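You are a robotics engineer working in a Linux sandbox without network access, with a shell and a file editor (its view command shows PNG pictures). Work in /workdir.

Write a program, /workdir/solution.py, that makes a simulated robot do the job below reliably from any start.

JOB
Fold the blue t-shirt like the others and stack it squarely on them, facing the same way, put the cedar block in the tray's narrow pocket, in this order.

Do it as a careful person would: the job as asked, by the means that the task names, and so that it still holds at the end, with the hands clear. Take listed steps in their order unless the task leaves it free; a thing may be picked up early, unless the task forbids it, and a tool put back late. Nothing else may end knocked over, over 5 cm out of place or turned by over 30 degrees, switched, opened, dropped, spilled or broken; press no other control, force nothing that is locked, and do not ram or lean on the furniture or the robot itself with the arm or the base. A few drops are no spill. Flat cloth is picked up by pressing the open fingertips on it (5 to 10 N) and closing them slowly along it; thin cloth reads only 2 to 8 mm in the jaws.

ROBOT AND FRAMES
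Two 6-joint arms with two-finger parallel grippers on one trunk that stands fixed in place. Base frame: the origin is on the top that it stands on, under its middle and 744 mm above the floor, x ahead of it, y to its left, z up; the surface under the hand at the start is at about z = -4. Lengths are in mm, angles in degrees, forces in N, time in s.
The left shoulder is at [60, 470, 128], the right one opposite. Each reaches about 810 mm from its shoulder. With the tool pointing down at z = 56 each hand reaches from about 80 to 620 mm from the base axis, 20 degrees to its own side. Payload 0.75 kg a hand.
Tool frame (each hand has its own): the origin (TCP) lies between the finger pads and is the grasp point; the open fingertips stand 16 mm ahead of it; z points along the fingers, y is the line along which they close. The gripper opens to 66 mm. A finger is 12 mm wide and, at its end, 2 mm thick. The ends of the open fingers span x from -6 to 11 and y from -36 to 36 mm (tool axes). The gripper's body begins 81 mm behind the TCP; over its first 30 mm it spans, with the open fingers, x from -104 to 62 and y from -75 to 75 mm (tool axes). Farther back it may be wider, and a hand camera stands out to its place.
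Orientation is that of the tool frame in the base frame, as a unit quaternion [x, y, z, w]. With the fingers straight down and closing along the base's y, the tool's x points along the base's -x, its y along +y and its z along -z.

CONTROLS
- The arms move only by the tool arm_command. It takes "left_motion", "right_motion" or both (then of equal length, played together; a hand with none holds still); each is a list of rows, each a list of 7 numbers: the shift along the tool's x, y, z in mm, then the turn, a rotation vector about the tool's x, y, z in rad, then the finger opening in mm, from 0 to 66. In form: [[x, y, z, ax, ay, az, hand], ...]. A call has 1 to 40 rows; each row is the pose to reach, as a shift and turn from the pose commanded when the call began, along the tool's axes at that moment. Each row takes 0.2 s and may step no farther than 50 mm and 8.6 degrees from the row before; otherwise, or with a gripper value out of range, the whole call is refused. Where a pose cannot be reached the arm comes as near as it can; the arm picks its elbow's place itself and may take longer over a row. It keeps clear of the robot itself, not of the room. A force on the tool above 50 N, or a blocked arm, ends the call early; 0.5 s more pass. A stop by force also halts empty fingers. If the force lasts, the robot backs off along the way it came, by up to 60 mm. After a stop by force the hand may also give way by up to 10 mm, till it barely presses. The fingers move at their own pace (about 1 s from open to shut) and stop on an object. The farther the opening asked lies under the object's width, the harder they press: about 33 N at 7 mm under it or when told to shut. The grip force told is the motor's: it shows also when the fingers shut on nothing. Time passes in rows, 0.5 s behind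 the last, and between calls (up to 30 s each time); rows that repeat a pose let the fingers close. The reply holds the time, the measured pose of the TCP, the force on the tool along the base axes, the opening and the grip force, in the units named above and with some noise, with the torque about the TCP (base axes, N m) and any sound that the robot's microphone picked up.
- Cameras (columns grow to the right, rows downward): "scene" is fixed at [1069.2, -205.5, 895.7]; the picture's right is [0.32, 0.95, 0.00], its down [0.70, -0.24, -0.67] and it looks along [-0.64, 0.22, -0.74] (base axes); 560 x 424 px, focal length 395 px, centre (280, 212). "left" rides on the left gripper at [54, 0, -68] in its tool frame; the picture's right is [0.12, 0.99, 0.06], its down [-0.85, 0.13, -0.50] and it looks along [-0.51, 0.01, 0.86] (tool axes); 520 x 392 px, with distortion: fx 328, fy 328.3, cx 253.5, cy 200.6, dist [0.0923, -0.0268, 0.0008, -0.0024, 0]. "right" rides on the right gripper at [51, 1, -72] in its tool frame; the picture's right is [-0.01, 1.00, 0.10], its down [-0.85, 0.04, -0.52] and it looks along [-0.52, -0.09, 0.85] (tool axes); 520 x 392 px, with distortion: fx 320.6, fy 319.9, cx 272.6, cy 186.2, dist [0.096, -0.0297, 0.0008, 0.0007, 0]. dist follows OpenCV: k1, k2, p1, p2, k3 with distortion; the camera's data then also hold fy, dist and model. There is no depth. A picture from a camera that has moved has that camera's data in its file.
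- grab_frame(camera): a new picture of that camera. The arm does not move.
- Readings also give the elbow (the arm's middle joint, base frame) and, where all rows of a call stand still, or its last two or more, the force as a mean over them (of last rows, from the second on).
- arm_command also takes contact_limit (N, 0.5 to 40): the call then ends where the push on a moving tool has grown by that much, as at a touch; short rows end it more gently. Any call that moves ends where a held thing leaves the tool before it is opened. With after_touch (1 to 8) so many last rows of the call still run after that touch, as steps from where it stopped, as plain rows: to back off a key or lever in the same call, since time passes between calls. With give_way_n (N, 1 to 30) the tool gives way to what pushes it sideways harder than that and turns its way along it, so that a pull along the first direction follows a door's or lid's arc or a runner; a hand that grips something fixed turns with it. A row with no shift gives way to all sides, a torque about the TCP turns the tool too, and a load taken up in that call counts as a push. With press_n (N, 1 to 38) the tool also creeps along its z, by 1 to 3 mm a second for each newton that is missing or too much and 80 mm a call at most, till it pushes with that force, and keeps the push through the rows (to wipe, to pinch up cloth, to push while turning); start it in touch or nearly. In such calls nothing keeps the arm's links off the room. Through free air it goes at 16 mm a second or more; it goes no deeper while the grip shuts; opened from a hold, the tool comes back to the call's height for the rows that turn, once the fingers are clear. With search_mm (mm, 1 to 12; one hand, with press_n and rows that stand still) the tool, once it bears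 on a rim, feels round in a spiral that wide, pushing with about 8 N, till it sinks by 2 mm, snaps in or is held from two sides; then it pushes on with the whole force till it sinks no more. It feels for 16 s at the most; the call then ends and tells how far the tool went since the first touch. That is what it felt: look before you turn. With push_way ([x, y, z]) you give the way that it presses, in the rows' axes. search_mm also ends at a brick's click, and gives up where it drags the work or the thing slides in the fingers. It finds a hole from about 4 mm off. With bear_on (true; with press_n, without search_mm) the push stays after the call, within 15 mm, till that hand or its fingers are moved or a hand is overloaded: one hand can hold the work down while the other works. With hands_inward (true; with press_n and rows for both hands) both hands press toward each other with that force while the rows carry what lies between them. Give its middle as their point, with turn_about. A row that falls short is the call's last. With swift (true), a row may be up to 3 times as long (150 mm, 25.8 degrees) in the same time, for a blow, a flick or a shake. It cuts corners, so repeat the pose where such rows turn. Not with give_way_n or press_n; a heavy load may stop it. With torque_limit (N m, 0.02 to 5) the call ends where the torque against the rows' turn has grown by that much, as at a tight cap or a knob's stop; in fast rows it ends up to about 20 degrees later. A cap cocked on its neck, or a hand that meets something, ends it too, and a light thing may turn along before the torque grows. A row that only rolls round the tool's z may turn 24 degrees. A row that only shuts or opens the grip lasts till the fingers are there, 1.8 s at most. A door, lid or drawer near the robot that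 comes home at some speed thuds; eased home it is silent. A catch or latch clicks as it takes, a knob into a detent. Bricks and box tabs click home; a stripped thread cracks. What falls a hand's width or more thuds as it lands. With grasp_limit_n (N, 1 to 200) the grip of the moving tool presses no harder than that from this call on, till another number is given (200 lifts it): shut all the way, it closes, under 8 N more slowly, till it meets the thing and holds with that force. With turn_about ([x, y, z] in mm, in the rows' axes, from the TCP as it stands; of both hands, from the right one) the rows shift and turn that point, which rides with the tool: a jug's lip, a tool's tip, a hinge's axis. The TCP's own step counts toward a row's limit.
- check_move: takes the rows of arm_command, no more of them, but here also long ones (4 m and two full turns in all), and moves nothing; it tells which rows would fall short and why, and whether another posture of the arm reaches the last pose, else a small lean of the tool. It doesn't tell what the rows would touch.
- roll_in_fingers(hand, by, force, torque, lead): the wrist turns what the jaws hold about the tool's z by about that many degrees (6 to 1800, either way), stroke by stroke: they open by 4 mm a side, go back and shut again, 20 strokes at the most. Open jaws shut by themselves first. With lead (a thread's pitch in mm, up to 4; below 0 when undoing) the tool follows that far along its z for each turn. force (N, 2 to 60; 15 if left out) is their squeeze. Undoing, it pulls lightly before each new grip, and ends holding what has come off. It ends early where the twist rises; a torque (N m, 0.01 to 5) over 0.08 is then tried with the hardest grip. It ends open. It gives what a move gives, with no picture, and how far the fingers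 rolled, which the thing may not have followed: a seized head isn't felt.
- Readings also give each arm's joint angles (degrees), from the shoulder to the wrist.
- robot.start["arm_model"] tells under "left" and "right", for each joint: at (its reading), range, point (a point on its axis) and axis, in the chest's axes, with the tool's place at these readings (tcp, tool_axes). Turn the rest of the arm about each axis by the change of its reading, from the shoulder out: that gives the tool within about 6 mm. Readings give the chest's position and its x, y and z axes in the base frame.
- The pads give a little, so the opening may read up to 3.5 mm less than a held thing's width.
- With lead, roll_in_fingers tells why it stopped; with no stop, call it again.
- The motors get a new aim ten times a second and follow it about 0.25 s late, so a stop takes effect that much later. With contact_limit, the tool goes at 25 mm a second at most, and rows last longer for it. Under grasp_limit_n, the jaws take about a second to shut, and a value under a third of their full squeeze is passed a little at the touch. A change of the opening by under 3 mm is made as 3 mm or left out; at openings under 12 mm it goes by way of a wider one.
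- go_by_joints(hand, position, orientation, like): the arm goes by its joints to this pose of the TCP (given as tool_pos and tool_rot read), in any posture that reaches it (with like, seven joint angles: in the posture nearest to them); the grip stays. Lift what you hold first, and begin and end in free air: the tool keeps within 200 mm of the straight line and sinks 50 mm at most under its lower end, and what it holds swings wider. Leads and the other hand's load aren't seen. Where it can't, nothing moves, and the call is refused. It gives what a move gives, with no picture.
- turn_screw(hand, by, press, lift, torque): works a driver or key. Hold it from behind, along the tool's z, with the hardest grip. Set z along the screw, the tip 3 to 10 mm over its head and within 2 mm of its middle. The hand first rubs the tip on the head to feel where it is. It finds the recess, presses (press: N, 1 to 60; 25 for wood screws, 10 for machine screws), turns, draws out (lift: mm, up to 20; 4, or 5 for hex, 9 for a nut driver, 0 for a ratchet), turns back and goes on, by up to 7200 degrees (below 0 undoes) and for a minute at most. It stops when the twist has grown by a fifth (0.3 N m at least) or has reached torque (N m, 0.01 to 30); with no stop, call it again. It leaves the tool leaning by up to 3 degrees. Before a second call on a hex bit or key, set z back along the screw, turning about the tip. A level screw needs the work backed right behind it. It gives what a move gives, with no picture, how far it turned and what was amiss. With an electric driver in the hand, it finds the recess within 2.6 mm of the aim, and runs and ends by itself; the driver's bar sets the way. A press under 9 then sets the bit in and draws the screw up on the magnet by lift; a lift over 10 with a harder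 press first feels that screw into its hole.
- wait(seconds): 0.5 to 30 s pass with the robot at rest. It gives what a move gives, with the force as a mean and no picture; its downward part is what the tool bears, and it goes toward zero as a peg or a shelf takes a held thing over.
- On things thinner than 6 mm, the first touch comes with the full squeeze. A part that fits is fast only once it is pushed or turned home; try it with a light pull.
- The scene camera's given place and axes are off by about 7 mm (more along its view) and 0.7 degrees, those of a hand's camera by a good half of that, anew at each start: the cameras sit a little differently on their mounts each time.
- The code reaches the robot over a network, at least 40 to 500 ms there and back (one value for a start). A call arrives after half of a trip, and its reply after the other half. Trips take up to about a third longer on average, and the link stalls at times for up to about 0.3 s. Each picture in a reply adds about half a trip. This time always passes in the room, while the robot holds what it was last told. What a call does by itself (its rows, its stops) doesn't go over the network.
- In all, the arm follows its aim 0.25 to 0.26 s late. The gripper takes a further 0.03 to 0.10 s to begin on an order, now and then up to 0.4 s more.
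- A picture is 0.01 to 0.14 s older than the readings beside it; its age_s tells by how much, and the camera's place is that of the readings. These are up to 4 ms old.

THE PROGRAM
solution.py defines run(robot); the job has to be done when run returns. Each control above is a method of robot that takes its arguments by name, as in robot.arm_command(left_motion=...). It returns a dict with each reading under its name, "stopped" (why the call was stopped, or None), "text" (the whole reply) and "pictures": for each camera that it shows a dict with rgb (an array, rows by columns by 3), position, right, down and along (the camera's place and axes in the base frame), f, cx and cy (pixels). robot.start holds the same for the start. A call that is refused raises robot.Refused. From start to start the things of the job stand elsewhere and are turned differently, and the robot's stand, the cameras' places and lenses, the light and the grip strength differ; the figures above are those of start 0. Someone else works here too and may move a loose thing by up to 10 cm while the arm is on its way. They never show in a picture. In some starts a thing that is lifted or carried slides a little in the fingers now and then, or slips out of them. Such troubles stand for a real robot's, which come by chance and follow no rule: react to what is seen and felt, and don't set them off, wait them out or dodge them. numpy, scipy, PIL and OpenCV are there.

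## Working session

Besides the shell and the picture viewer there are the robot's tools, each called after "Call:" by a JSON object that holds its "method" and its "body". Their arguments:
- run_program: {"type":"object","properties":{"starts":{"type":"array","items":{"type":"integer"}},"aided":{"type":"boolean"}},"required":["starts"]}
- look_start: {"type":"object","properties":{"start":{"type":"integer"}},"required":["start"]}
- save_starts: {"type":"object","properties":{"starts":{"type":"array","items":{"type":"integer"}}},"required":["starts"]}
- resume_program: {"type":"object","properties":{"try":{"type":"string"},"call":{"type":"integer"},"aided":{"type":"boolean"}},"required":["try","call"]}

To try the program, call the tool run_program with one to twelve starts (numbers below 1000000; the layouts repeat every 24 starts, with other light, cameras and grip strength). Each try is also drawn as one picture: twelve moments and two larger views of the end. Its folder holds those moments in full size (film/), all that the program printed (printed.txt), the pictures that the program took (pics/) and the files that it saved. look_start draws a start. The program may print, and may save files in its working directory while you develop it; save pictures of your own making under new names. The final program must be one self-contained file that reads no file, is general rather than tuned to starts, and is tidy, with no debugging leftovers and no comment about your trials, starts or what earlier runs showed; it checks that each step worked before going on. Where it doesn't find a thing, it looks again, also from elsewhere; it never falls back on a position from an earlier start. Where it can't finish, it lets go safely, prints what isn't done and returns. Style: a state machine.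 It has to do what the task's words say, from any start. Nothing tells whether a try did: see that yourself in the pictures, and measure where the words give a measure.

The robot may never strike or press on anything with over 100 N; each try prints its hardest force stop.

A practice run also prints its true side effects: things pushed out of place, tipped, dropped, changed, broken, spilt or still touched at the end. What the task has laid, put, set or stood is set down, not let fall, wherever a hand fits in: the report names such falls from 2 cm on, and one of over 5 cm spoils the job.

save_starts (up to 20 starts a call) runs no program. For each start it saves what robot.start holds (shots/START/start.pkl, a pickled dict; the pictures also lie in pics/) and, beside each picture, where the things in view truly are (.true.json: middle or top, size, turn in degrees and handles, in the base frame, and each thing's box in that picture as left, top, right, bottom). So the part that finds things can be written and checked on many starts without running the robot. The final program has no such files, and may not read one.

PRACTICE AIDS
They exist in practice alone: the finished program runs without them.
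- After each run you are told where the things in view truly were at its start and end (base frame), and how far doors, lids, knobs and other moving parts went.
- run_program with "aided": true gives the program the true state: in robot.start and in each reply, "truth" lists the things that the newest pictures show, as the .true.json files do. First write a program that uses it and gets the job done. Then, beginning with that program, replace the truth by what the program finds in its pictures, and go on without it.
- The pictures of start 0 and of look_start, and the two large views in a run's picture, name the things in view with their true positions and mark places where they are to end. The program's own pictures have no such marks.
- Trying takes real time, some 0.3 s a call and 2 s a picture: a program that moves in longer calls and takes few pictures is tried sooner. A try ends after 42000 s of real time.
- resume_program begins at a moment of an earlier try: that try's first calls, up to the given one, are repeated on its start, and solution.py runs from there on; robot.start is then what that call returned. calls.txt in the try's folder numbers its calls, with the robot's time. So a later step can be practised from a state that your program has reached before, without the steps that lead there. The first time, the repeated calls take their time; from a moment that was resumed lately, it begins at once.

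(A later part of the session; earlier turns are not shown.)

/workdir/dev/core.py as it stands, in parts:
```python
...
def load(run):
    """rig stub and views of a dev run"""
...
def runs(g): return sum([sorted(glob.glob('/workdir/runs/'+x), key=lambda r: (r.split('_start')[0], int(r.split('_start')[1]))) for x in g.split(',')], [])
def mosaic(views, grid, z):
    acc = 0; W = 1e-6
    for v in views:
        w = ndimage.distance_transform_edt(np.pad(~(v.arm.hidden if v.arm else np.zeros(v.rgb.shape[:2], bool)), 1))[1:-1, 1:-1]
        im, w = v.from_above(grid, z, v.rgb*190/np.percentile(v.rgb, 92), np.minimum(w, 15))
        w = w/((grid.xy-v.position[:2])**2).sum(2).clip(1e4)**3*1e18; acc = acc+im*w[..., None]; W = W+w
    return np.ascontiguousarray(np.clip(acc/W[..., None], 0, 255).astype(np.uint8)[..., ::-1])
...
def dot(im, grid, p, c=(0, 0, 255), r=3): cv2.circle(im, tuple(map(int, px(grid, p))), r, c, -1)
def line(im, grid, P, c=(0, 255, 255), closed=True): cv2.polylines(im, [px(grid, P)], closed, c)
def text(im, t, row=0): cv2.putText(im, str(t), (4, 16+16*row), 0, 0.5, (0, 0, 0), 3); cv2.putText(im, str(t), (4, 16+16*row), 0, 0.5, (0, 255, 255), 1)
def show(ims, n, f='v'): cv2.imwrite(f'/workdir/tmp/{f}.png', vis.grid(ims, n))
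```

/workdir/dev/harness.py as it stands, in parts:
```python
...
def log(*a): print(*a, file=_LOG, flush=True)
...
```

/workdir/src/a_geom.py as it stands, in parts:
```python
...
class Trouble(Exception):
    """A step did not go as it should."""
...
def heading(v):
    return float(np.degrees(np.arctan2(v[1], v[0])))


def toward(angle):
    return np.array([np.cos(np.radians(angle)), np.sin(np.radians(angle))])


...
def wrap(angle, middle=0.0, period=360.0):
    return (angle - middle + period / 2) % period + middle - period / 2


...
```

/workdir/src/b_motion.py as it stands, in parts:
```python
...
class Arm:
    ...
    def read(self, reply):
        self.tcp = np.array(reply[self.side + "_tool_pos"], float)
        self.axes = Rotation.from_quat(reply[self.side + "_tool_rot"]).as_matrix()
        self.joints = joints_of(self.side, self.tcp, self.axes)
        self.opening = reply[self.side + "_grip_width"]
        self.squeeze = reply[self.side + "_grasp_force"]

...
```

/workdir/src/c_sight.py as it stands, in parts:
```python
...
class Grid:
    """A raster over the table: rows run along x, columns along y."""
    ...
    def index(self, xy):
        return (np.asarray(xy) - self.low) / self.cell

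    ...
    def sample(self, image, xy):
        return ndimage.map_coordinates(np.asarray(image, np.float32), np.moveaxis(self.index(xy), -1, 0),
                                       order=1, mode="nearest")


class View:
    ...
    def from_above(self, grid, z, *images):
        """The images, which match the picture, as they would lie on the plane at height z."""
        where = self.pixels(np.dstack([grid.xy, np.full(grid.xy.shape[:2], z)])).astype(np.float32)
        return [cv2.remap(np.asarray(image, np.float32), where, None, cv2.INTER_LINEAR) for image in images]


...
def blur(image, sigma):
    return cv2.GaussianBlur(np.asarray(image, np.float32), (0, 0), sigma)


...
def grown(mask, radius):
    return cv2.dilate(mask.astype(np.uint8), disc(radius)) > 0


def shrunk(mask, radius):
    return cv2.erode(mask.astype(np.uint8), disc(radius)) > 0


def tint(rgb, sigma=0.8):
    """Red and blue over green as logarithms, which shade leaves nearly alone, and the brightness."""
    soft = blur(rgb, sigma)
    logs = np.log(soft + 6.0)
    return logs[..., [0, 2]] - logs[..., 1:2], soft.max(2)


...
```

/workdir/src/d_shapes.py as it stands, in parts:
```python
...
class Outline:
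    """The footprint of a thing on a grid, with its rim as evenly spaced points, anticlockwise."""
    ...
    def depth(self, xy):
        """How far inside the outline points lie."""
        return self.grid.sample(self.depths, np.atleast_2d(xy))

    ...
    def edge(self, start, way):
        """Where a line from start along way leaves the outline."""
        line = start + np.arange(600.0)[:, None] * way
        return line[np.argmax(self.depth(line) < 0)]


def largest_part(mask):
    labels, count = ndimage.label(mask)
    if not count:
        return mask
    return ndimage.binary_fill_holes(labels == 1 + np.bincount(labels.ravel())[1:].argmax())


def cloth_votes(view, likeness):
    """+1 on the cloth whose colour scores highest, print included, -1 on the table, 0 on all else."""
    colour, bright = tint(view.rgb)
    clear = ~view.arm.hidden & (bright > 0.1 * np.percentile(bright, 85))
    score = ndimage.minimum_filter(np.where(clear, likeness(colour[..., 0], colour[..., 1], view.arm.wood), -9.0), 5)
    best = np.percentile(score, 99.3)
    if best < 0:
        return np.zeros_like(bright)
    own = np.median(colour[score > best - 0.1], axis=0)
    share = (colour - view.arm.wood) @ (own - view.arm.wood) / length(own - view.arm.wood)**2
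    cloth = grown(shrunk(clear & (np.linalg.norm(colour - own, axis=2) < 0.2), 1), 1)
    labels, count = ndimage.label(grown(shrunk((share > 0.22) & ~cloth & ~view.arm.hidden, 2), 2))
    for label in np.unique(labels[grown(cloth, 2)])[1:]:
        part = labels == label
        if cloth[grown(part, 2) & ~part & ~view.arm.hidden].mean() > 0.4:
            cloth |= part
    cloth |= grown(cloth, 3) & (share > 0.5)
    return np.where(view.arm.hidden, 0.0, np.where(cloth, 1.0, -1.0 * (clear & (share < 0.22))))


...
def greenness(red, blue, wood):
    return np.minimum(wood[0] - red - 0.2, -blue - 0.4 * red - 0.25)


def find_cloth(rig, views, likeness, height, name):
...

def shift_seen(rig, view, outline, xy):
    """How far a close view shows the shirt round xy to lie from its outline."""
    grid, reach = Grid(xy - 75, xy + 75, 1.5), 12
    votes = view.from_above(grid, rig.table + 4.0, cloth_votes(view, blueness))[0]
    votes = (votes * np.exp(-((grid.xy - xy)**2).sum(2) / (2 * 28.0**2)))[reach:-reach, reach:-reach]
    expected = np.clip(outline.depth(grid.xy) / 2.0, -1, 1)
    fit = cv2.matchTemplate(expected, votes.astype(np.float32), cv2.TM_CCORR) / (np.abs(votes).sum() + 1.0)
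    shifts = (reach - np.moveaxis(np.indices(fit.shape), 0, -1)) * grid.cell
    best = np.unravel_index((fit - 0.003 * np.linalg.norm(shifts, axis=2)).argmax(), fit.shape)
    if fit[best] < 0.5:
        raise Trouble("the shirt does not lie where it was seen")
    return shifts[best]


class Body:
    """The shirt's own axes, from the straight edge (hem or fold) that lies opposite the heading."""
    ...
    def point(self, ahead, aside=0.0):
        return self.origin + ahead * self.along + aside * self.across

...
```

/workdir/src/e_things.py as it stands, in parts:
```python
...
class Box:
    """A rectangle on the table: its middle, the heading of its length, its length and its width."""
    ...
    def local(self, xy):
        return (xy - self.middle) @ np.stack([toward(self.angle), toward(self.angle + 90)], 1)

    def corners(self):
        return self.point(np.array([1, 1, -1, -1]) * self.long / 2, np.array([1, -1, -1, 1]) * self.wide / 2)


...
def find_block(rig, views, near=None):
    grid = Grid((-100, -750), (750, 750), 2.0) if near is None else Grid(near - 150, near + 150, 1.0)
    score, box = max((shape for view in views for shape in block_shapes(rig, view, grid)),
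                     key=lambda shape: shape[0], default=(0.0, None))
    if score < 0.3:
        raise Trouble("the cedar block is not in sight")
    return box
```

```bash
cd /workdir && python3 - <<'E'
s=open('src/d_shapes.py').read()
s=s.replace("wood[0] - red - 0.2, -blue - 0.4 * red - 0.25","wood[0] - red - 0.25, -blue - 0.4 * red - 0.27")
s=s.replace('''    score = ndimage.minimum_filter(np.where(clear, likeness(colour[..., 0], colour[..., 1], view.arm.wood), -9.0), 5)
''','''    alike = np.where(clear, likeness(colour[..., 0], colour[..., 1], view.arm.wood), -9.0)
    score = ndimage.minimum_filter(alike, 5)
''').replace("grown(shrunk(clear & (np.linalg.norm(colour - own","grown(shrunk((alike > -0.04) & (np.linalg.norm(colour - own")
open('src/d_shapes.py','w').write(s)
s=open('src/e_things.py').read().replace('score < 0.3','score < 0.55')
s+='''def top_height(rig, views, outline):
    """The height over the table at which all views of a folded shirt's print agree."""
    grid, heights, agreement = Grid(outline.middle - 110, outline.middle + 110, 2.0), np.arange(10.0, 100.0, 2.0), []
    inside = outline.depth(grid.xy) > 15
    for height in heights:
        details = []
        for view in views:
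            grey, seen = view.from_above(grid, rig.table + height, np.log(view.rgb.mean(2) + 6.0), ~view.arm.hidden)
            details.append((blur(grey, 1) - blur(grey, 3)) * shrunk(seen > 0.99, 7) * inside)
        agreement.append((np.sum(details, 0)**2).sum() / (np.square(details).sum() + 1e-9))
    return heights[np.argmax(agreement)]


def print_place(rig, views, outline, height):
    """The middle of the white print within an outline, or None where no print shows."""
    inside, white = outline.depths > 8, False
    for view in views:
        pale, seen = view.from_above(outline.grid, rig.table + height, blur(view.rgb.min(2), 1), ~view.arm.hidden)
        seen = inside & (seen > 0.99)
        if seen.sum() > 0.5 * inside.sum():
            white = white | (seen & (pale > 1.7 * np.median(pale[seen])))
    if np.sum(white) * outline.grid.cell**2 < 1200:
        return None
    return outline.grid.xy[largest_part(white)].mean(0)


def folded_shirt(rig, views, likeness, name):
    """The top shirt of the pile: a box that heads from its fold to its collar, its height and its outline."""
    height = top_height(rig, views, find_cloth(rig, views, likeness, 45.0, name))
    outline = find_cloth(rig, views, likeness, height - 8.0, name)
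    place = print_place(rig, views, outline, height)
    if place is None:
        raise Trouble(f"the {name} does not show its front")
    steps = (np.roll(outline.rim, 25, 0) - outline.rim) @ [1, 1j]
    angle = wrap(np.angle((steps**4).sum(), deg=True) / 4, heading(outline.middle - place), 90)
    box = Box(outline.middle, angle, 0.0, 0.0)
    low, high = np.percentile(box.local(outline.rim), [4, 96], axis=0)
    return Box(box.point(*(low + high) / 2), angle, *(high - low)), height, outline


TRAY_LONG, TRAY_WIDE, TRAY_HIGH = 311.0, 231.0, 15.0
POCKET_SHARE = 0.198


def wall_ridges(rig, views, grid):
    """The curvature of the brightness (xx, xy, yy) at the height of the tray's walls, cloth left out."""
    total, weight = 0.0, 0.5
    for view in views:
        free = ~view.arm.hidden & (cloth_votes(view, greenness) <= 0) & (cloth_votes(view, blueness) <= 0)
        grey, seen = view.from_above(grid, rig.table + TRAY_HIGH, np.log(view.rgb.mean(2) + 6.0), free)
        seen = shrunk(seen > 0.99, 4)
        bends = [ndimage.gaussian_filter(grey, 1.3, order) for order in ((2, 0), (1, 1), (0, 2))]
        total, weight = total - np.array(bends) * seen, weight + seen
    return total / weight


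def fit_tray(rig, views, guess, turns, shift, scales):
    """The middle lines of the tray's walls, as a box that heads from the pocket to the pile."""
    grid = Grid(guess.middle - 290, guess.middle + 290, 1.5)
    ridges = wall_ridges(rig, views, grid)
    steps, shifts, fits = np.arange(-250.0, 251.0), np.arange(-shift, shift + 1.0), []

    def profile(angle, reach):
        x, y = toward(angle)
        ridge = np.tanh(40.0 * np.tensordot([x * x, 2 * x * y, y * y], ridges, 1))
        places = replace(guess, angle=angle).point(*np.meshgrid(steps, np.linspace(-reach, reach, 50)))
        return grid.sample(ridge, places).mean(0)

    def best(line, walls):
        score = sum(np.interp(shifts + wall, steps, line) for wall in walls) - 0.002 * np.abs(shifts)
        return score.max(), shifts[score.argmax()]

    for angle in guess.angle + turns:
        lengthwise, crosswise = profile(angle, 100), profile(angle + 90, 140)
        for scale in scales:
            box = Box(guess.middle, angle, guess.long * scale, guess.wide * scale)
            ends, ahead = best(lengthwise, box.long * np.array([-0.5, POCKET_SHARE - 0.5, 0.5]))
            sides, aside = best(crosswise, box.wide * np.array([-0.5, 0.5]))
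            fits.append((ends + sides, replace(box, middle=box.point(ahead, aside))))
    return max(fits, key=lambda fit: fit[0])


'''
open('src/e_things.py','w').write(s)
E
cat > tmp/p7.py <<'E'
import sys,time; sys.path.insert(0,'dev')
from core import *
ims=[]
for run in runs(sys.argv[1]):
  rig,V,L=load(run); T={}
  for lab in sys.argv[2].split(','):
    W=[v for v in V if v.label==lab and v.camera=='right']
    if lab=='slide': W=W[-2:]
    if not W: continue
    for v in V:
        T.update(v.truth)
        if v is W[-1]: break
    b=T['bamboo wardrobe tray']; c=np.array(b['centre'][:2]); gt=T['folded green t-shirt']; t=time.time()
    try: P,h,o=folded_shirt(rig,W,greenness,'pile')
    except Trouble as e: print(run,lab,e); continue
    sc,B=fit_tray(rig,W,Box(P.point(30),P.angle+180,TRAY_LONG,TRAY_WIDE),np.arange(-15,15.1,1),45,np.arange(.88,1.12,.01))
    print(run[-7:],lab,'pile',P.middle-gt['centre'][:2],round(wrap(P.angle-b['yaw']-90)),round(P.long),round(P.wide),'h',h,round(gt['top_z']-rig.table),'tray',round(sc,2),B.middle-c,round(wrap(B.angle-b['yaw']+90),1),round(B.long-b['size'][1]),round(time.time()-t,1))
    g=Grid(c-215,c+215,1.5); im=mosaic(W,g,rig.table+15); line(im,g,B.corners()); line(im,g,P.corners(),(0,0,255)); line(im,g,o.rim,(255,0,0)); text(im,run[-2:]+lab); ims.append(im)
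show(ims,6)
E
python3 tmp/p7.py '017*' scan,tray
```

```text
start24 scan pile [3.1 1.6] 5 214 182 h 44.0 44 tray 2.68 [5.1 4.2] 0.5 1 1.5
start24 tray pile [4.3 2.7] 5 215 181 h 42.0 44 tray 2.43 [3.5 3.9] 0.7 -2 1.1
start29 scan pile [ 0.7 -4.1] 0 217 182 h 40.0 44 tray 3.28 [ 0.9 -4.4] -0.9 0 1.4
start29 tray pile [ 0.7 -5.3] 0 219 182 h 38.0 44 tray 3.48 [ 0.1 -3.3] -0.3 -4 1.1
start30 scan pile [7.8 5.1] -1 219 186 h 40.0 46 tray 3.32 [6.8 5.3] 0.4 0 1.3
start30 tray pile [7.8 5.1] 1 219 181 h 40.0 46 tray 3.57 [4.9 4.8] 0.4 -3 1.0
start32 scan pile [10.5  2.1] 1 217 183 h 38.0 45 tray 3.58 [8.4 3.8] -0.0 -7 1.4
start32 tray pile [11.5  3.6] 1 217 181 h 36.0 45 tray 4.17 [8.2 3.5] -0.2 -7 1.1
start33 scan pile [6.2 2.4] 0 219 184 h 40.0 42 tray 3.69 [4.2 2.1] -0.7 -4 1.3
start33 tray pile [5.5 3.9] 0 217 180 h 42.0 42 tray 3.72 [6.5 3.5] -0.6 2 1.0
start34 scan pile [ 2.3 -3. ] 1 217 184 h 38.0 44 tray 3.82 [-0.7 -0.5] -0.2 -3 1.4
start34 tray pile [ 2.  -1.7] 1 217 181 h 38.0 44 tray 3.77 [-0.2 -1. ] -0.2 -3 1.1
start35 scan pile [-0.7 -4.5] 0 216 182 h 42.0 44 tray 3.77 [-1. -2.] -0.6 -3 1.3
start35 tray pile [ 0.3 -2.8] 0 216 179 h 42.0 44 tray 3.66 [-1.2 -0.5] -0.7 -3 1.1
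start36 scan pile [-1.6  0. ] 2 224 188 h 40.0 44 tray 3.5 [0.5 1.3] 0.3 -1 1.4
start36 tray pile [ 0.7 -1.1] 2 217 188 h 40.0 44 tray 2.74 [1.8 1.4] 0.0 -1 1.1
start39 scan pile [-31.7   1.5] 0 306 199 h 40.0 45 tray 3.09 [9.5 6.8] 1.2 -1 1.4
start39 tray pile [8.7 9.3] 3 222 204 h 40.0 45 tray 3.61 [8.7 7.2] 0.5 -1 1.1
start40 scan pile [-5.7  3.8] 1 221 199 h 40.0 44 tray 3.6 [-6.4 -0.2] -0.9 -4 1.4
start40 tray pile [-5.3  0.3] 0 219 186 h 42.0 44 tray 3.46 [-6.3  0.9] -0.9 -4 1.2
start42 scan pile [15.9 -0.1] 1 218 193 h 38.0 44 tray 3.4 [13.5  2.6] 0.6 -5 1.4
start42 tray pile [15.   1.8] 1 218 182 h 40.0 44 tray 3.36 [14.3  2.6] 0.2 -2 1.1
start47 scan pile [-23.4 -13.9] -2 309 239 h 38.0 46 tray 2.11 [14.  11.2] 0.1 11 1.4
start47 tray pile [-22.3 -16.2] -1 310 228 h 38.0 46 tray 0.23 [13.5 -4. ] -0.6 17 1.1
```

View /workdir/tmp/v.png

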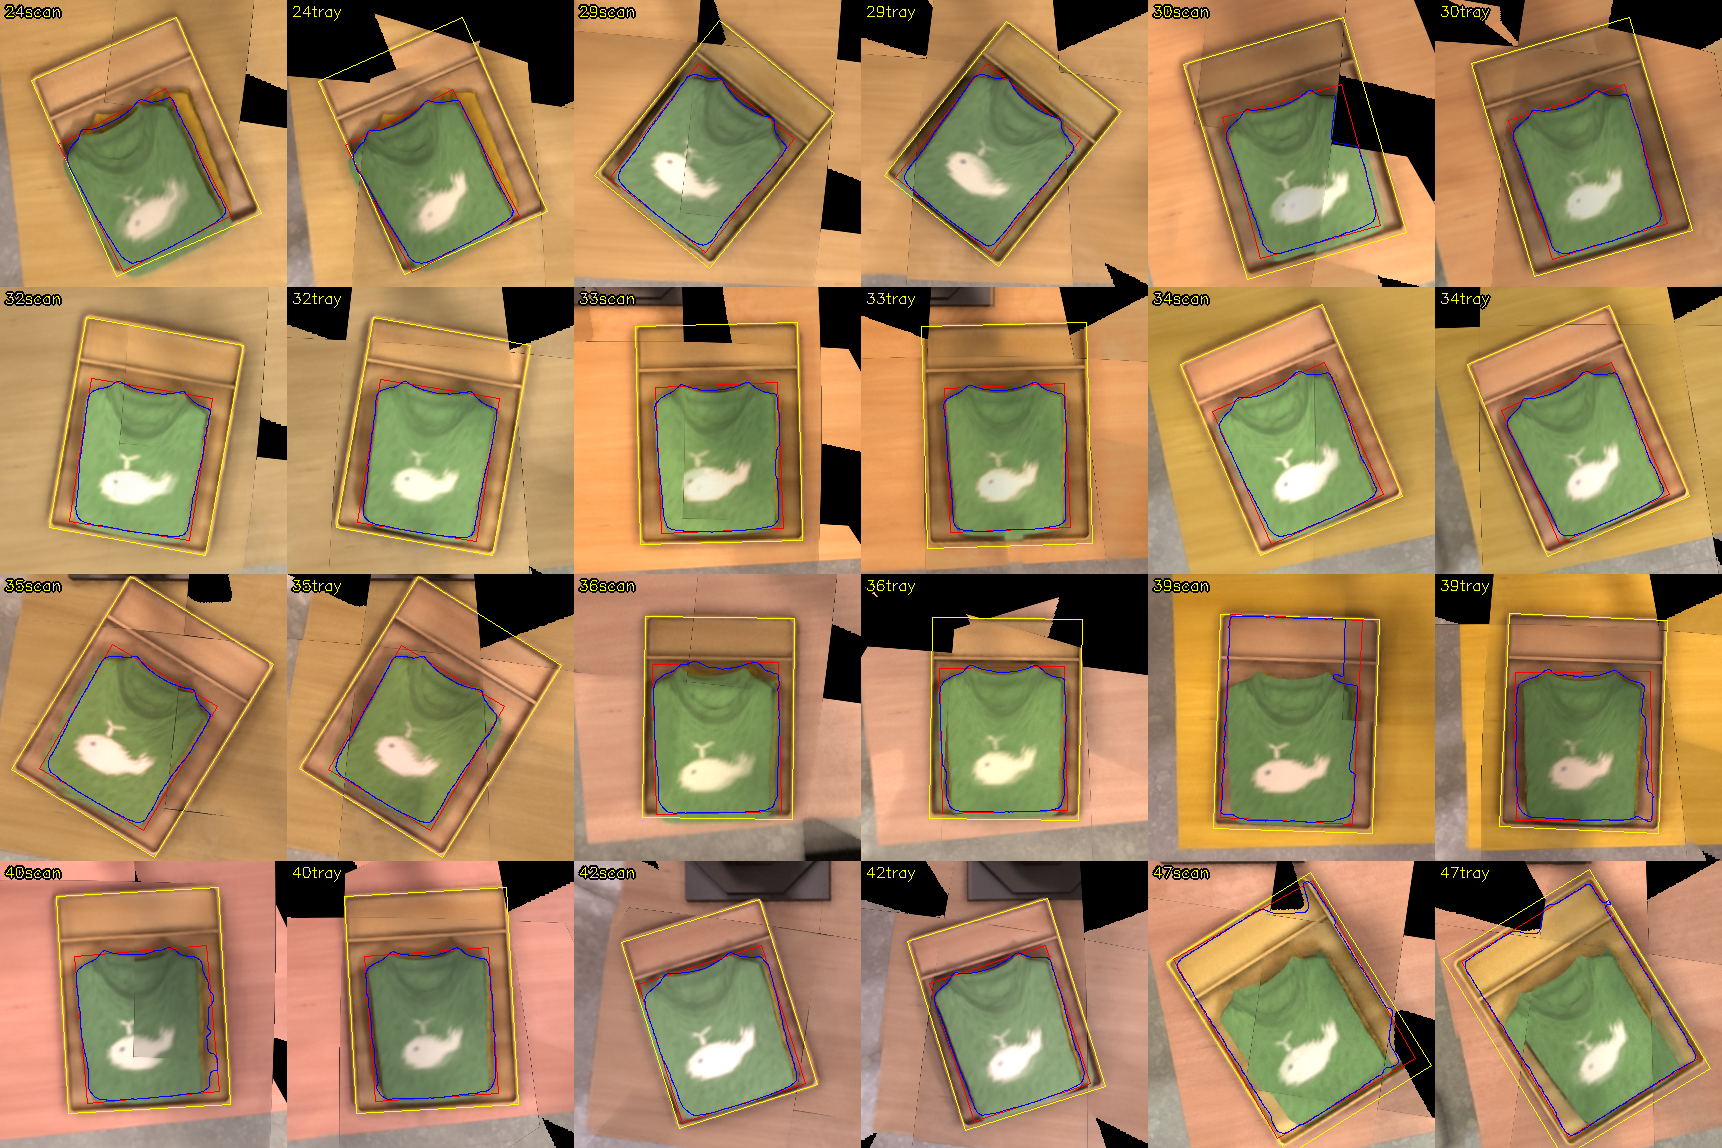

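```bash
cd /workdir && python3 - <<'E'
s=open('src/d_shapes.py').read()
a=s.index('def cloth_votes'); b=s.index('def shift_seen')
s=s[:a]+'''def dyed(view, dye):
    """The pixels of the blue or of the green shirt, without its print."""
    colour, bright = tint(view.rgb)
    red, blue = np.moveaxis(colour, 2, 0)
    alike = {"blue": blue - red - 0.22, "green": np.minimum(view.arm.wood[0] - red - 0.25, -blue - 0.4 * red - 0.27)}[dye]
    alike[view.arm.hidden | (bright < 0.1 * np.percentile(bright, 85))] = -9.0
    score = ndimage.minimum_filter(alike, 5)
    best = np.percentile(score, 99.3)
    own = np.median(colour[score > best - 0.1], axis=0)
    return grown(shrunk((best > 0) & (alike > -0.04) & (np.linalg.norm(colour - own, axis=2) < 0.2), 1), 1)


def shirt_votes(view):
    """+1 on the blue shirt, print included, -1 on the table, 0 on all else."""
    colour, bright = tint(view.rgb)
    cloth, hidden = dyed(view, "blue"), view.arm.hidden
    if not cloth.any():
        return np.zeros_like(bright)
    own = np.median(colour[cloth], axis=0) - view.arm.wood
    share = (colour - view.arm.wood) @ own / (own @ own)
    labels, _ = ndimage.label(grown(shrunk((share > 0.22) & ~cloth & ~hidden, 2), 2))
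    for label in np.unique(labels[grown(cloth, 2)])[1:]:
        part = labels == label
        if cloth[grown(part, 2) & ~part & ~hidden].mean() > 0.4:
            cloth |= part
    cloth |= grown(cloth, 3) & (share > 0.5)
    table = (share < 0.22) & (bright > 0.1 * np.percentile(bright, 85))
    return np.where(hidden, 0.0, np.where(cloth, 1.0, -1.0 * table))


def outline_from(views, votes, z, name):
    """What some view votes for and none against, on the plane at height z."""
    grid = Grid((0, -780), (820, 780), 1.5)
    votes = np.array([view.from_above(grid, z, own)[0] for view, own in zip(views, votes)])
    mask = largest_part(grown(shrunk(grown((votes.max(0) > 0.3) & (votes.min(0) > -0.6), 2), 3), 1))
    if mask.sum() * grid.cell**2 < 9000:
        raise Trouble(f"the {name} is not in sight")
    return Outline(grid, mask)


def find_shirt(rig, views):
    return outline_from(views, map(shirt_votes, views), rig.table + 4.0, "blue shirt")


'''+s[b:].replace('cloth_votes(view, blueness)','shirt_votes(view)')
open('src/d_shapes.py','w').write(s)
s=open('src/e_things.py').read()
s=s.replace('''def folded_shirt(rig, views, likeness, name):''','''def folded_shirt(rig, views, dye):''').replace('''    height = top_height(rig, views, find_cloth(rig, views, likeness, 45.0, name))
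    outline = find_cloth(rig, views, likeness, height - 8.0, name)
''','''    name, votes = f"{dye} shirt", [(2.0 * dyed(view, dye) - 1) * ~view.arm.hidden for view in views]
    height = top_height(rig, views, outline_from(views, votes, rig.table + 45.0, name))
    outline = outline_from(views, votes, rig.table + height - 6.0, name)
''').replace("~view.arm.hidden & (cloth_votes(view, greenness) <= 0) & (cloth_votes(view, blueness) <= 0)",'~(view.arm.hidden | dyed(view, "green") | dyed(view, "blue"))').replace("311.0, 231.0","316.0, 235.0")
open('src/e_things.py','w').write(s)
E
sed -i "s/greenness,'pile'/'green'/" tmp/p7.py; python3 tmp/p7.py '017*,016*,014*' scan,slide
```

```text
start24 scan pile [2.1 1.4] 4 210 179 h 44.0 44 tray 2.69 [14.6 -0.1] 0.5 19 1.4
start29 scan pile [-0.4 -4.1] 0 214 180 h 40.0 44 tray 3.24 [ 0.4 -3.6] -1.1 -2 1.4
start30 scan pile [6.4 4.3] 0 213 182 h 40.0 46 tray 3.42 [6.1 5.6] 0.8 -1 1.3
start32 scan pile [9.6 2.4] 1 212 180 h 38.0 45 tray 3.65 [8.6 3.9] 0.0 -5 1.3
start33 scan pile [5.7 1.1] 0 214 177 h 40.0 42 tray 3.62 [4.7 2.7] -0.7 -2 1.3
start34 scan pile [ 2. -3.] 1 214 181 h 36.0 44 tray 3.97 [-0.  0.] -0.3 -4 1.3
start35 scan pile [-1.4 -3.9] 1 214 180 h 42.0 44 tray 3.75 [-1.7 -1.4] -0.5 -4 1.3
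start36 scan pile [-0.5 -0.9] 1 212 180 h 40.0 44 tray 3.41 [1.5 0.8] 0.4 0 1.3
start39 scan pile [8.2 4.7] 2 212 181 h 40.0 45 tray 3.63 [8.4 7.2] 1.2 -2 1.3
start40 scan pile [-6.  -1.9] 1 212 179 h 42.0 44 tray 3.47 [-7.1 -0.9] -0.1 -6 1.3
start42 scan pile [16.5 -0.7] 1 212 184 h 38.0 44 tray 3.46 [12.8  2.6] 0.6 -3 1.3
start47 scan pile [14.1  1.1] 1 213 181 h 38.0 46 tray 3.6 [10.9  2.4] -0.1 -6 1.3
_start1 slide pile [4.8 5.9] 1 216 182 h 38.0 43 tray 3.35 [3.4 6.8] 0.9 -3 0.8
_start2 slide pile [0.1 7.2] 0 215 181 h 40.0 44 tray 2.96 [-1.1  7.3] 0.8 -2 0.8
_start3 slide pile [ 9.5 -2.1] -3 216 185 h 38.0 46 tray 2.37 [ 7.3 -0.5] -0.2 0 0.8
_start4 slide pile [-1.1  4.3] 1 212 180 h 40.0 44 tray 3.56 [-2.   6.3] 0.1 -1 0.8
start13 slide pile [ 0.7 -3.1] 1 213 181 h 38.0 42 tray 3.09 [-2.  -1.9] -0.4 -3 0.8
start14 slide pile [7.3 5.2] 1 216 182 h 38.0 44 tray 3.22 [5.4 3.2] 0.3 -4 0.8
start20 slide pile [ 0.9 -0.8] 2 212 181 h 40.0 44 tray 2.91 [-0.4  0.6] -0.6 0 0.8
start21 slide pile [6.8 4.1] -5 214 181 h 38.0 46 tray 3.15 [4.2 5. ] 0.5 -2 0.8
_start0 slide pile [7.3 0.2] 4 221 186 h 32.0 44 tray 1.39 [-1.3  5.6] -0.3 -16 0.8
_start1 slide pile [16.   2.6] 1 230 195 h 10.0 43 tray 2.34 [6.1 4.7] -0.2 -3 0.8
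/workdir/runs/014_start5 slide the green shirt does not show its front
_start9 slide pile [16.   2.3] 1 231 194 h 14.0 44 tray 2.4 [5.  1.9] 0.1 -2 0.8
start13 slide pile [  6.1 -11.4] 1 198 183 h 38.0 42 tray 1.63 [-1.7 -9.5] -1.2 -3 0.8
/workdir/runs/014_start23 slide the green shirt does not show its front
```

View /workdir/tmp/v.png

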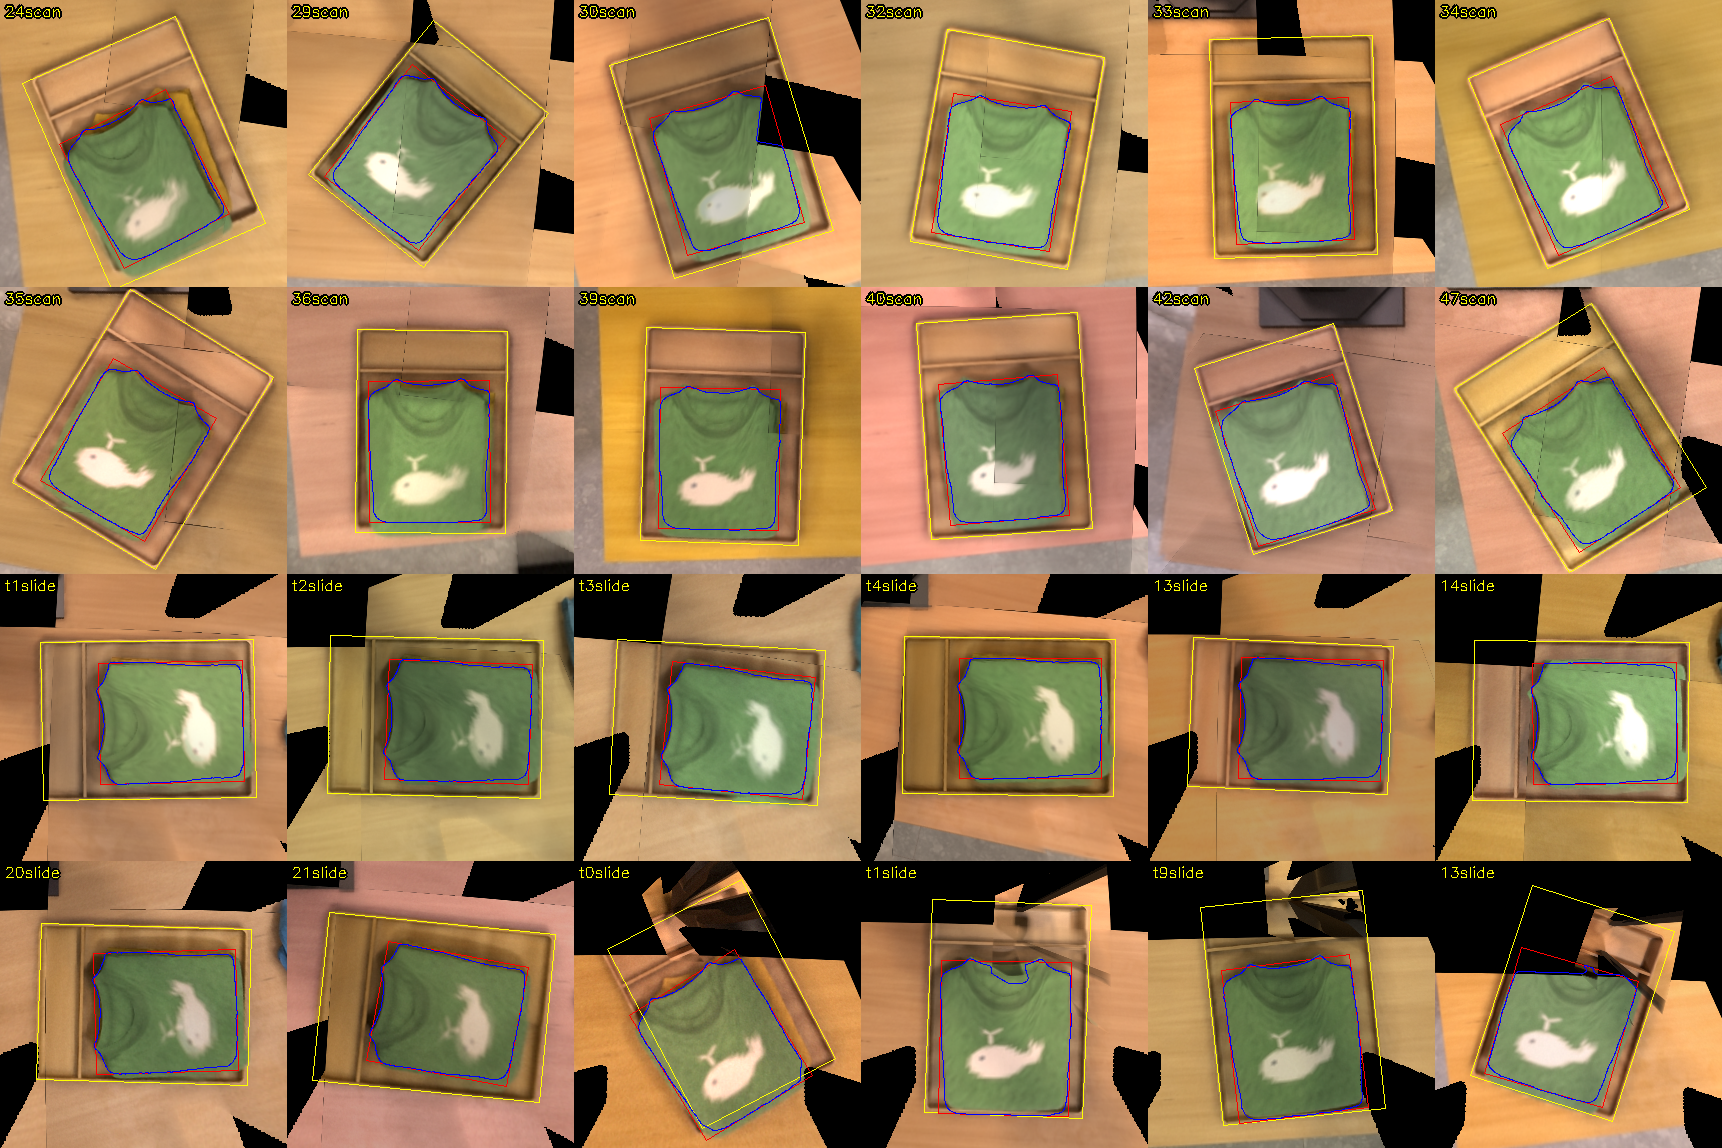

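```bash
cd /workdir && python3 - <<'E'
s=open('src/e_things.py').read()
a=s.index('def wall_ridges')
s=s[:a]+'''def wall_relief(rig, views, grid):
    """Local brightness at the height of the tray's walls; not a number on cloth and where nothing was seen."""
    total = count = 0.0
    for view in views:
        free = ~(view.arm.hidden | dyed(view, "green") | dyed(view, "blue"))
        grey, seen = view.from_above(grid, rig.table + TRAY_HIGH, np.log(view.rgb.mean(2) + 6.0), free)
        seen = shrunk(seen > 0.99, 3)
        total, count = total + (blur(grey, 1) - blur(grey * seen, 12) / (blur(seen, 12) + 1e-6)) * seen, count + seen
    return total / np.where(count, count, np.nan)


def fit_tray(rig, views, guess, turns, shift, scales):
    """How many walls were seen, and their middle lines as a box that heads from the pocket to the pile."""
    grid = Grid(guess.middle - 290, guess.middle + 290, 1.0)
    relief = wall_relief(rig, views, grid)
    steps, shifts, fits = np.arange(-250.0, 251.0), np.arange(-shift, shift + 1.0), []

    def ridges(angle, reach):
        cuts = grid.sample(relief, replace(guess, angle=angle).point(*np.meshgrid(steps, np.linspace(-reach, reach, 60))))
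        rise = cuts - np.maximum(np.roll(cuts, 5, 1), np.roll(cuts, -5, 1))
        return np.tanh(np.nan_to_num(rise).clip(0.0) / 0.06).mean(0)

    def best(line, walls):
        score = sum(np.interp(shifts + wall, steps, line) for wall in walls) - 0.002 * np.abs(shifts)
        return score.max(), shifts[score.argmax()]

    for angle in guess.angle + turns:
        lengthwise, crosswise = ridges(angle, 100), ridges(angle + 90, 150)
        for scale in scales:
            box = Box(guess.middle, angle, guess.long * scale, guess.wide * scale)
            ends, ahead = best(lengthwise, box.long * np.array([-0.5, POCKET_SHARE - 0.5, 0.5]))
            sides, aside = best(crosswise, box.wide * np.array([-0.5, 0.5]))
            fits.append((ends + sides, replace(box, middle=box.point(ahead, aside))))
    return max(fits, key=lambda fit: fit[0])


'''
open('src/e_things.py','w').write(s)
E
python3 tmp/p7.py '017*,016*' scan,tray,slide | sed 's/pile.*tray//'
```

```text
start24 scan  2.04 [-1.5  9.3] 0.5 -19 1.7
start24 tray  2.31 [3.4 4.5] 0.5 0 1.3
start29 scan  3.08 [ 1.2 -4.2] -1.1 1 1.6
start29 tray  2.87 [ 1.6 -3.8] -1.2 1 1.3
start30 scan  2.33 [6.8 6.9] 0.8 2 1.6
start30 tray  2.58 [5.7 5.4] 0.7 -1 1.3
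start32 scan  3.52 [8.6 3.9] 0.0 -5 1.6
start32 tray  4.34 [8.4 3.9] 0.2 -5 1.2
start33 scan  2.31 [4.7 2.7] -0.7 -2 1.6
start33 tray  2.11 [8.8 4.5] -0.4 7 1.2
start34 scan  3.72 [-0.6 -1.3] -0.3 -4 1.5
start34 tray  4.02 [-0.4 -1.2] 0.2 -4 1.2
start35 scan  4.02 [-1.4 -2.8] -0.5 -1 1.5
start35 tray  3.77 [-0.2 -0.5] -0.7 -1 1.2
start36 scan  2.31 [ 7.5 -4.2] 0.4 13 1.6
start36 tray  1.62 [-3.  -5.7] 0.7 -22 1.3
start39 scan  3.0 [9.4 7.2] 1.2 1 1.6
start39 tray  3.17 [9.4 7.4] 1.2 1 1.2
start40 scan  2.55 [-5.1 -0.7] -1.1 -2 1.7
start40 tray  2.39 [-6.  1.] -0.4 -2 1.3
start42 scan  3.02 [14.1  2. ] 0.6 -3 1.5
start42 tray  3.4 [14.3  2.7] 0.1 0 1.2
start47 scan  3.72 [11.7  3. ] -0.1 -2 1.6
start47 tray  3.43 [11.   3.3] 0.5 -2 1.3
_start1 slide  2.97 [3.4 5.8] 0.9 -3 0.9
_start2 slide  1.99 [ 1.9 10.3] 0.8 4 0.9
_start3 slide  1.65 [8.3 0.5] -0.2 3 1.0
_start4 slide  2.21 [-16.2  -3.4] 0.1 -39 0.9
start13 slide  2.62 [-1. -2.] -0.4 -3 0.9
start14 slide  2.72 [5.4 4.2] 0.3 -1 0.9
start20 slide  2.79 [-0.4  0.6] -0.6 0 0.9
start21 slide  2.64 [7.5 7.7] 0.5 5 0.9
```

```bash
cd /workdir && cat > tmp/p8.py <<'E'
import sys,time; sys.path.insert(0,'dev')
from core import *
ims=[]
for run in runs('017_start24,017_start36,017_start33,016_start4,016_start2'):
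  rig,V,L=load(run); T={}
  for lab in ('scan','tray','slide'):
    W=[v for v in V if v.label==lab and v.camera=='right']
    if lab=='slide': W=W[-2:]
    if not W: continue
    for v in V:
        T.update(v.truth)
        if v is W[-1]: break
    b=T['bamboo wardrobe tray']; c=np.array(b['centre'][:2]); g=Grid(c-215,c+215,1.0)
    r=wall_relief(rig,W,g); im=cv2.cvtColor(np.clip(128+np.nan_to_num(r)*400,0,255).astype(np.uint8),cv2.COLOR_GRAY2BGR); text(im,run[-2:]+lab); ims.append(im)
show(ims,4)
E
python3 tmp/p8.py
```

```text
(no output)
```

View /workdir/tmp/v.png

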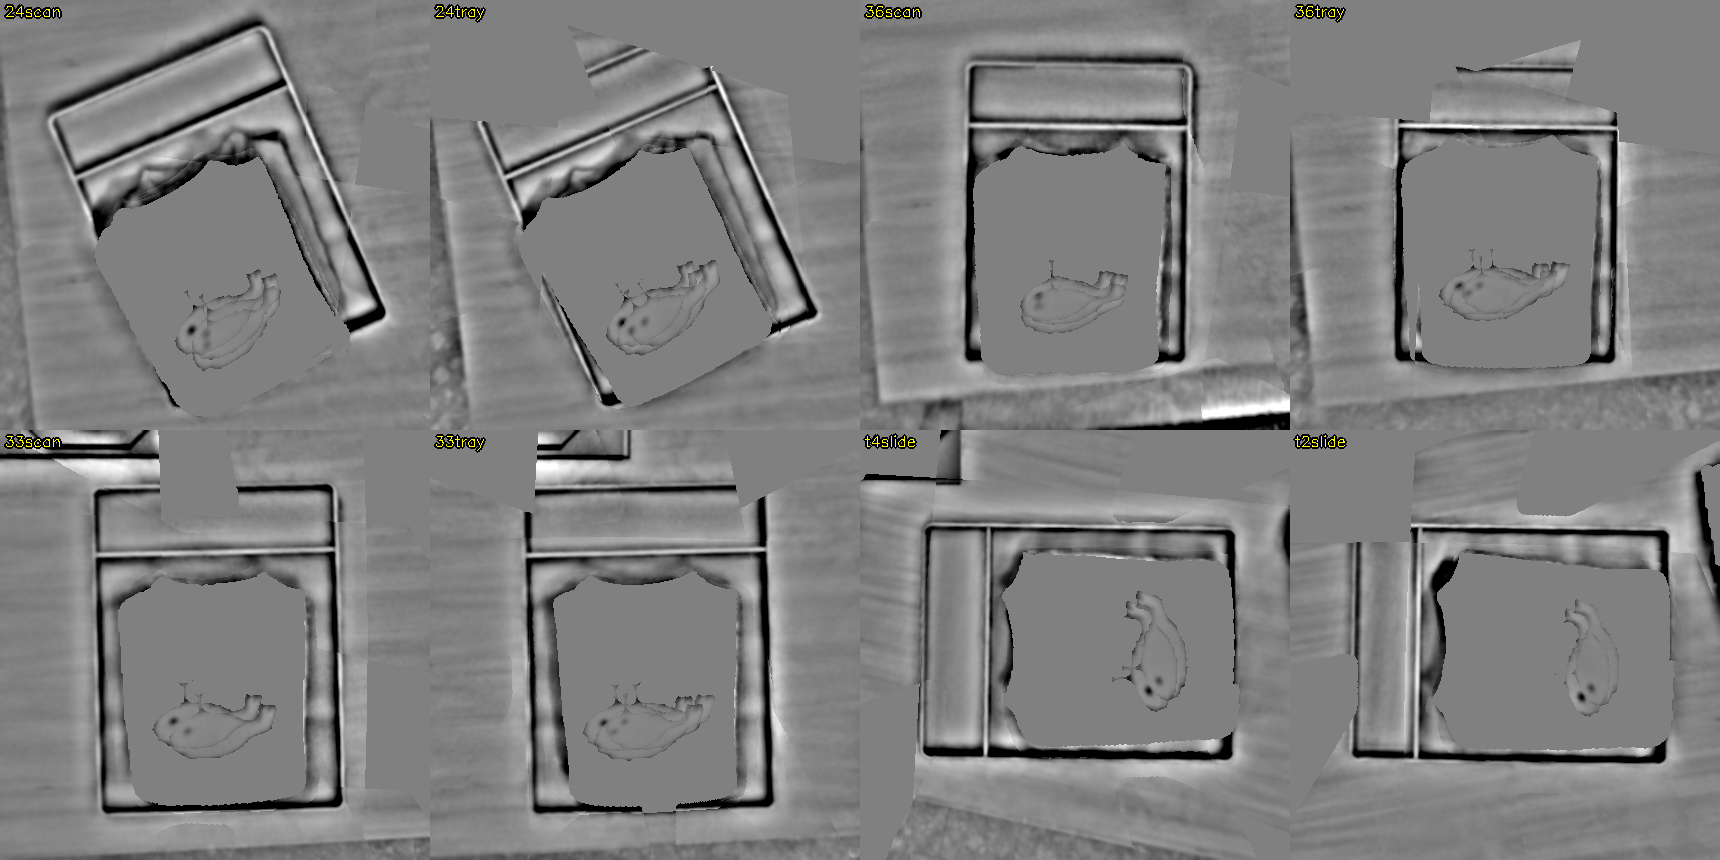

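```bash
cd /workdir && python3 - <<'E'
s=open('src/e_things.py').read()
s=s.replace('''        rise = cuts - np.maximum(np.roll(cuts, 5, 1), np.roll(cuts, -5, 1))
        return np.tanh(np.nan_to_num(rise).clip(0.0) / 0.06).mean(0)

    def best(line, walls):
        score = sum(np.interp(shifts + wall, steps, line) for wall in walls) - 0.002 * np.abs(shifts)
''','''        return {way: np.tanh(np.nan_to_num(cuts - np.roll(cuts, 5 * way, 1)) / 0.1).mean(0) for way in (1, -1)}

    def best(flanks, walls):
        score = -0.002 * np.abs(shifts)
        for wall in walls:
            inner, outer = flanks[np.sign(wall)], flanks[-np.sign(wall)]
            score += np.interp(shifts + wall, steps, 0.7 * inner + 0.3 * outer)
''')
open('src/e_things.py','w').write(s)
E
python3 tmp/p7.py '017*,016*' scan,tray,slide | sed 's/pile.*tray//' | paste - - 
```

```text
start24 scan  2.01 [-9.7 -1.9] 0.5 0 1.5	start24 tray  2.39 [3.4 4.5] 0.5 0 1.1
start29 scan  3.02 [ 0.4 -3.6] -1.1 -2 1.5	start29 tray  3.25 [ 0.8 -3.2] -1.2 -2 1.1
start30 scan  2.7 [6.1 5.6] 0.8 -1 1.4	start30 tray  3.63 [5.9 4.5] 0.7 -1 1.1
start32 scan  3.48 [8.6 3.9] 0.0 -5 1.4	start32 tray  4.42 [8.4 3.9] 0.2 -5 1.1
start33 scan  3.59 [4.7 2.7] -0.7 -2 1.4	start33 tray  3.43 [6.8 3.5] -0.4 4 1.1
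start34 scan  3.86 [-0.  0.] -0.3 -4 1.4	start34 tray  4.0 [-0.4 -1.2] 0.2 -4 1.1
start35 scan  3.93 [-0.8 -2. ] -0.5 -1 1.4	start35 tray  3.99 [-0.2 -0.5] -0.7 -1 1.1
start36 scan  2.85 [1.5 0.8] 0.4 0 1.4	start36 tray  2.17 [2.1 1.3] 0.7 0 1.2
start39 scan  3.36 [9.4 7.2] 1.2 1 1.4	start39 tray  3.8 [8.4 7.5] 1.2 -2 1.1
start40 scan  3.16 [-6.1 -0.8] -0.1 -2 1.4	start40 tray  3.64 [-6.  1.] -0.4 -2 1.2
start42 scan  3.23 [12.8  2.6] 0.6 -3 1.5	start42 tray  3.38 [13.6  1.5] 0.1 -3 1.2
start47 scan  3.88 [10.9  2.4] -0.1 -6 1.5	start47 tray  3.6 [11.   3.3] 0.5 -6 1.2
_start1 slide  3.24 [3.4 6.8] 0.9 -3 0.9	_start2 slide  2.77 [-0.1  9.3] 0.8 1 0.9
_start3 slide  2.23 [8.3 0.5] -0.2 3 0.9	_start4 slide  3.1 [-1.   6.3] 0.1 2 0.9
start13 slide  3.03 [-1.1 -3. ] -0.4 -3 0.9	start14 slide  3.25 [5.4 4.2] 0.3 -1 0.9
start20 slide  2.85 [-0.4  0.6] -0.6 0 0.8	start21 slide  3.04 [4.2 4.1] -0.5 -2 0.8
```

```bash
cd /workdir && cat > tmp/p9.py <<'E'
import sys,time; sys.path.insert(0,'dev')
from core import *
ims=[]
for run in runs('016_start4,016_start14,016_start2,016_start20'):
    rig,V,L=load(run)
    W=[v for v in V if v.label=='slide' and v.camera=='right'][-2:]; P,h,o=folded_shirt(rig,W,'green')
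    W=[v for v in V if v.label=='stack' and v.camera=='right'][-4:]; B,hb,ob=folded_shirt(rig,W,'blue')
    print(run[-7:],P,h,'\n',B,hb,P.local(B.middle))
    c=P.middle; g=Grid(c-170,c+170,.8); im=mosaic(W[:1],g,rig.table+hb-6); line(im,g,B.corners()); line(im,g,o.rim,(0,255,0)); line(im,g,ob.rim,(255,0,0)); text(im,run[-2:]); ims.append(im)
    W=[v for v in V if v.label=='halve' and v.arm][-4:]; o=find_shirt(rig,W); b=Body(o,-45); c=o.middle; g=Grid(c-212,c+212,1.0); im=mosaic(W,g,rig.table+8); line(im,g,o.rim)
    line(im,g,[b.point(0),b.point(240)],closed=False); e=o.edge(b.point(100,-87),b.along); dot(im,g,e-26*b.along); dot(im,g,b.point(15,-78)); print(print_place(rig,W,o,8),(e-b.origin)@b.along); ims.append(im)
    for k in('spread','relay'):
        W=[v for v in V if v.label==k and v.arm][-4:]; o=find_shirt(rig,W); b=Body(o,0); p=print_place(rig,W,o,4); print(k,None if p is None else ((p-b.origin)@b.along,(p-b.origin)@b.across))
show(ims,4)
E
python3 tmp/p9.py
```

```text
_start4 Box(middle=array([ 332.9, -207.7]), angle=np.float64(-89.8550020333062), long=np.float64(212.4516789016578), wide=np.float64(180.1087613008651)) 40.0 
 Box(middle=array([ 341.5, -204.6]), angle=np.float64(-93.9786217884294), long=np.float64(210.437659374123), wide=np.float64(183.32085726333455)) 70.0 [-3.1  8.6]
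[299.2 148.9] 209.0
spread None
relay (np.float64(293.20057163566776), np.float64(-2.9268651734876627))
start14 Box(middle=array([ 341.3, -200.8]), angle=np.float64(-89.66099407713082), long=np.float64(215.80844202219234), wide=np.float64(181.8461837357433)) 38.0 
 Box(middle=array([ 344.1, -196.1]), angle=np.float64(-93.53305014617908), long=np.float64(210.09651664509857), wide=np.float64(178.38494289533378)) 68.0 [-4.8  2.9]
[292.1 153.2] 199.00000000000003
spread (np.float64(277.36327371576454), np.float64(25.226067036992394))
relay (np.float64(287.036045234096), np.float64(5.885641433610226))Traceback (most recent call last):
  File "/workdir/tmp/p9.py", line 7, in <module>
    W=[v for v in V if v.label=='stack' and v.camera=='right'][-4:]; B,hb,ob=folded_shirt(rig,W,'blue')
                                                                             ~~~~~~~~~~~~^^^^^^^^^^^^^^
  File "/workdir/src/e_things.py", line 89, in folded_shirt
    raise Trouble(f"the {name} does not show its front")
core.Trouble: the blue shirt does not show its front
```

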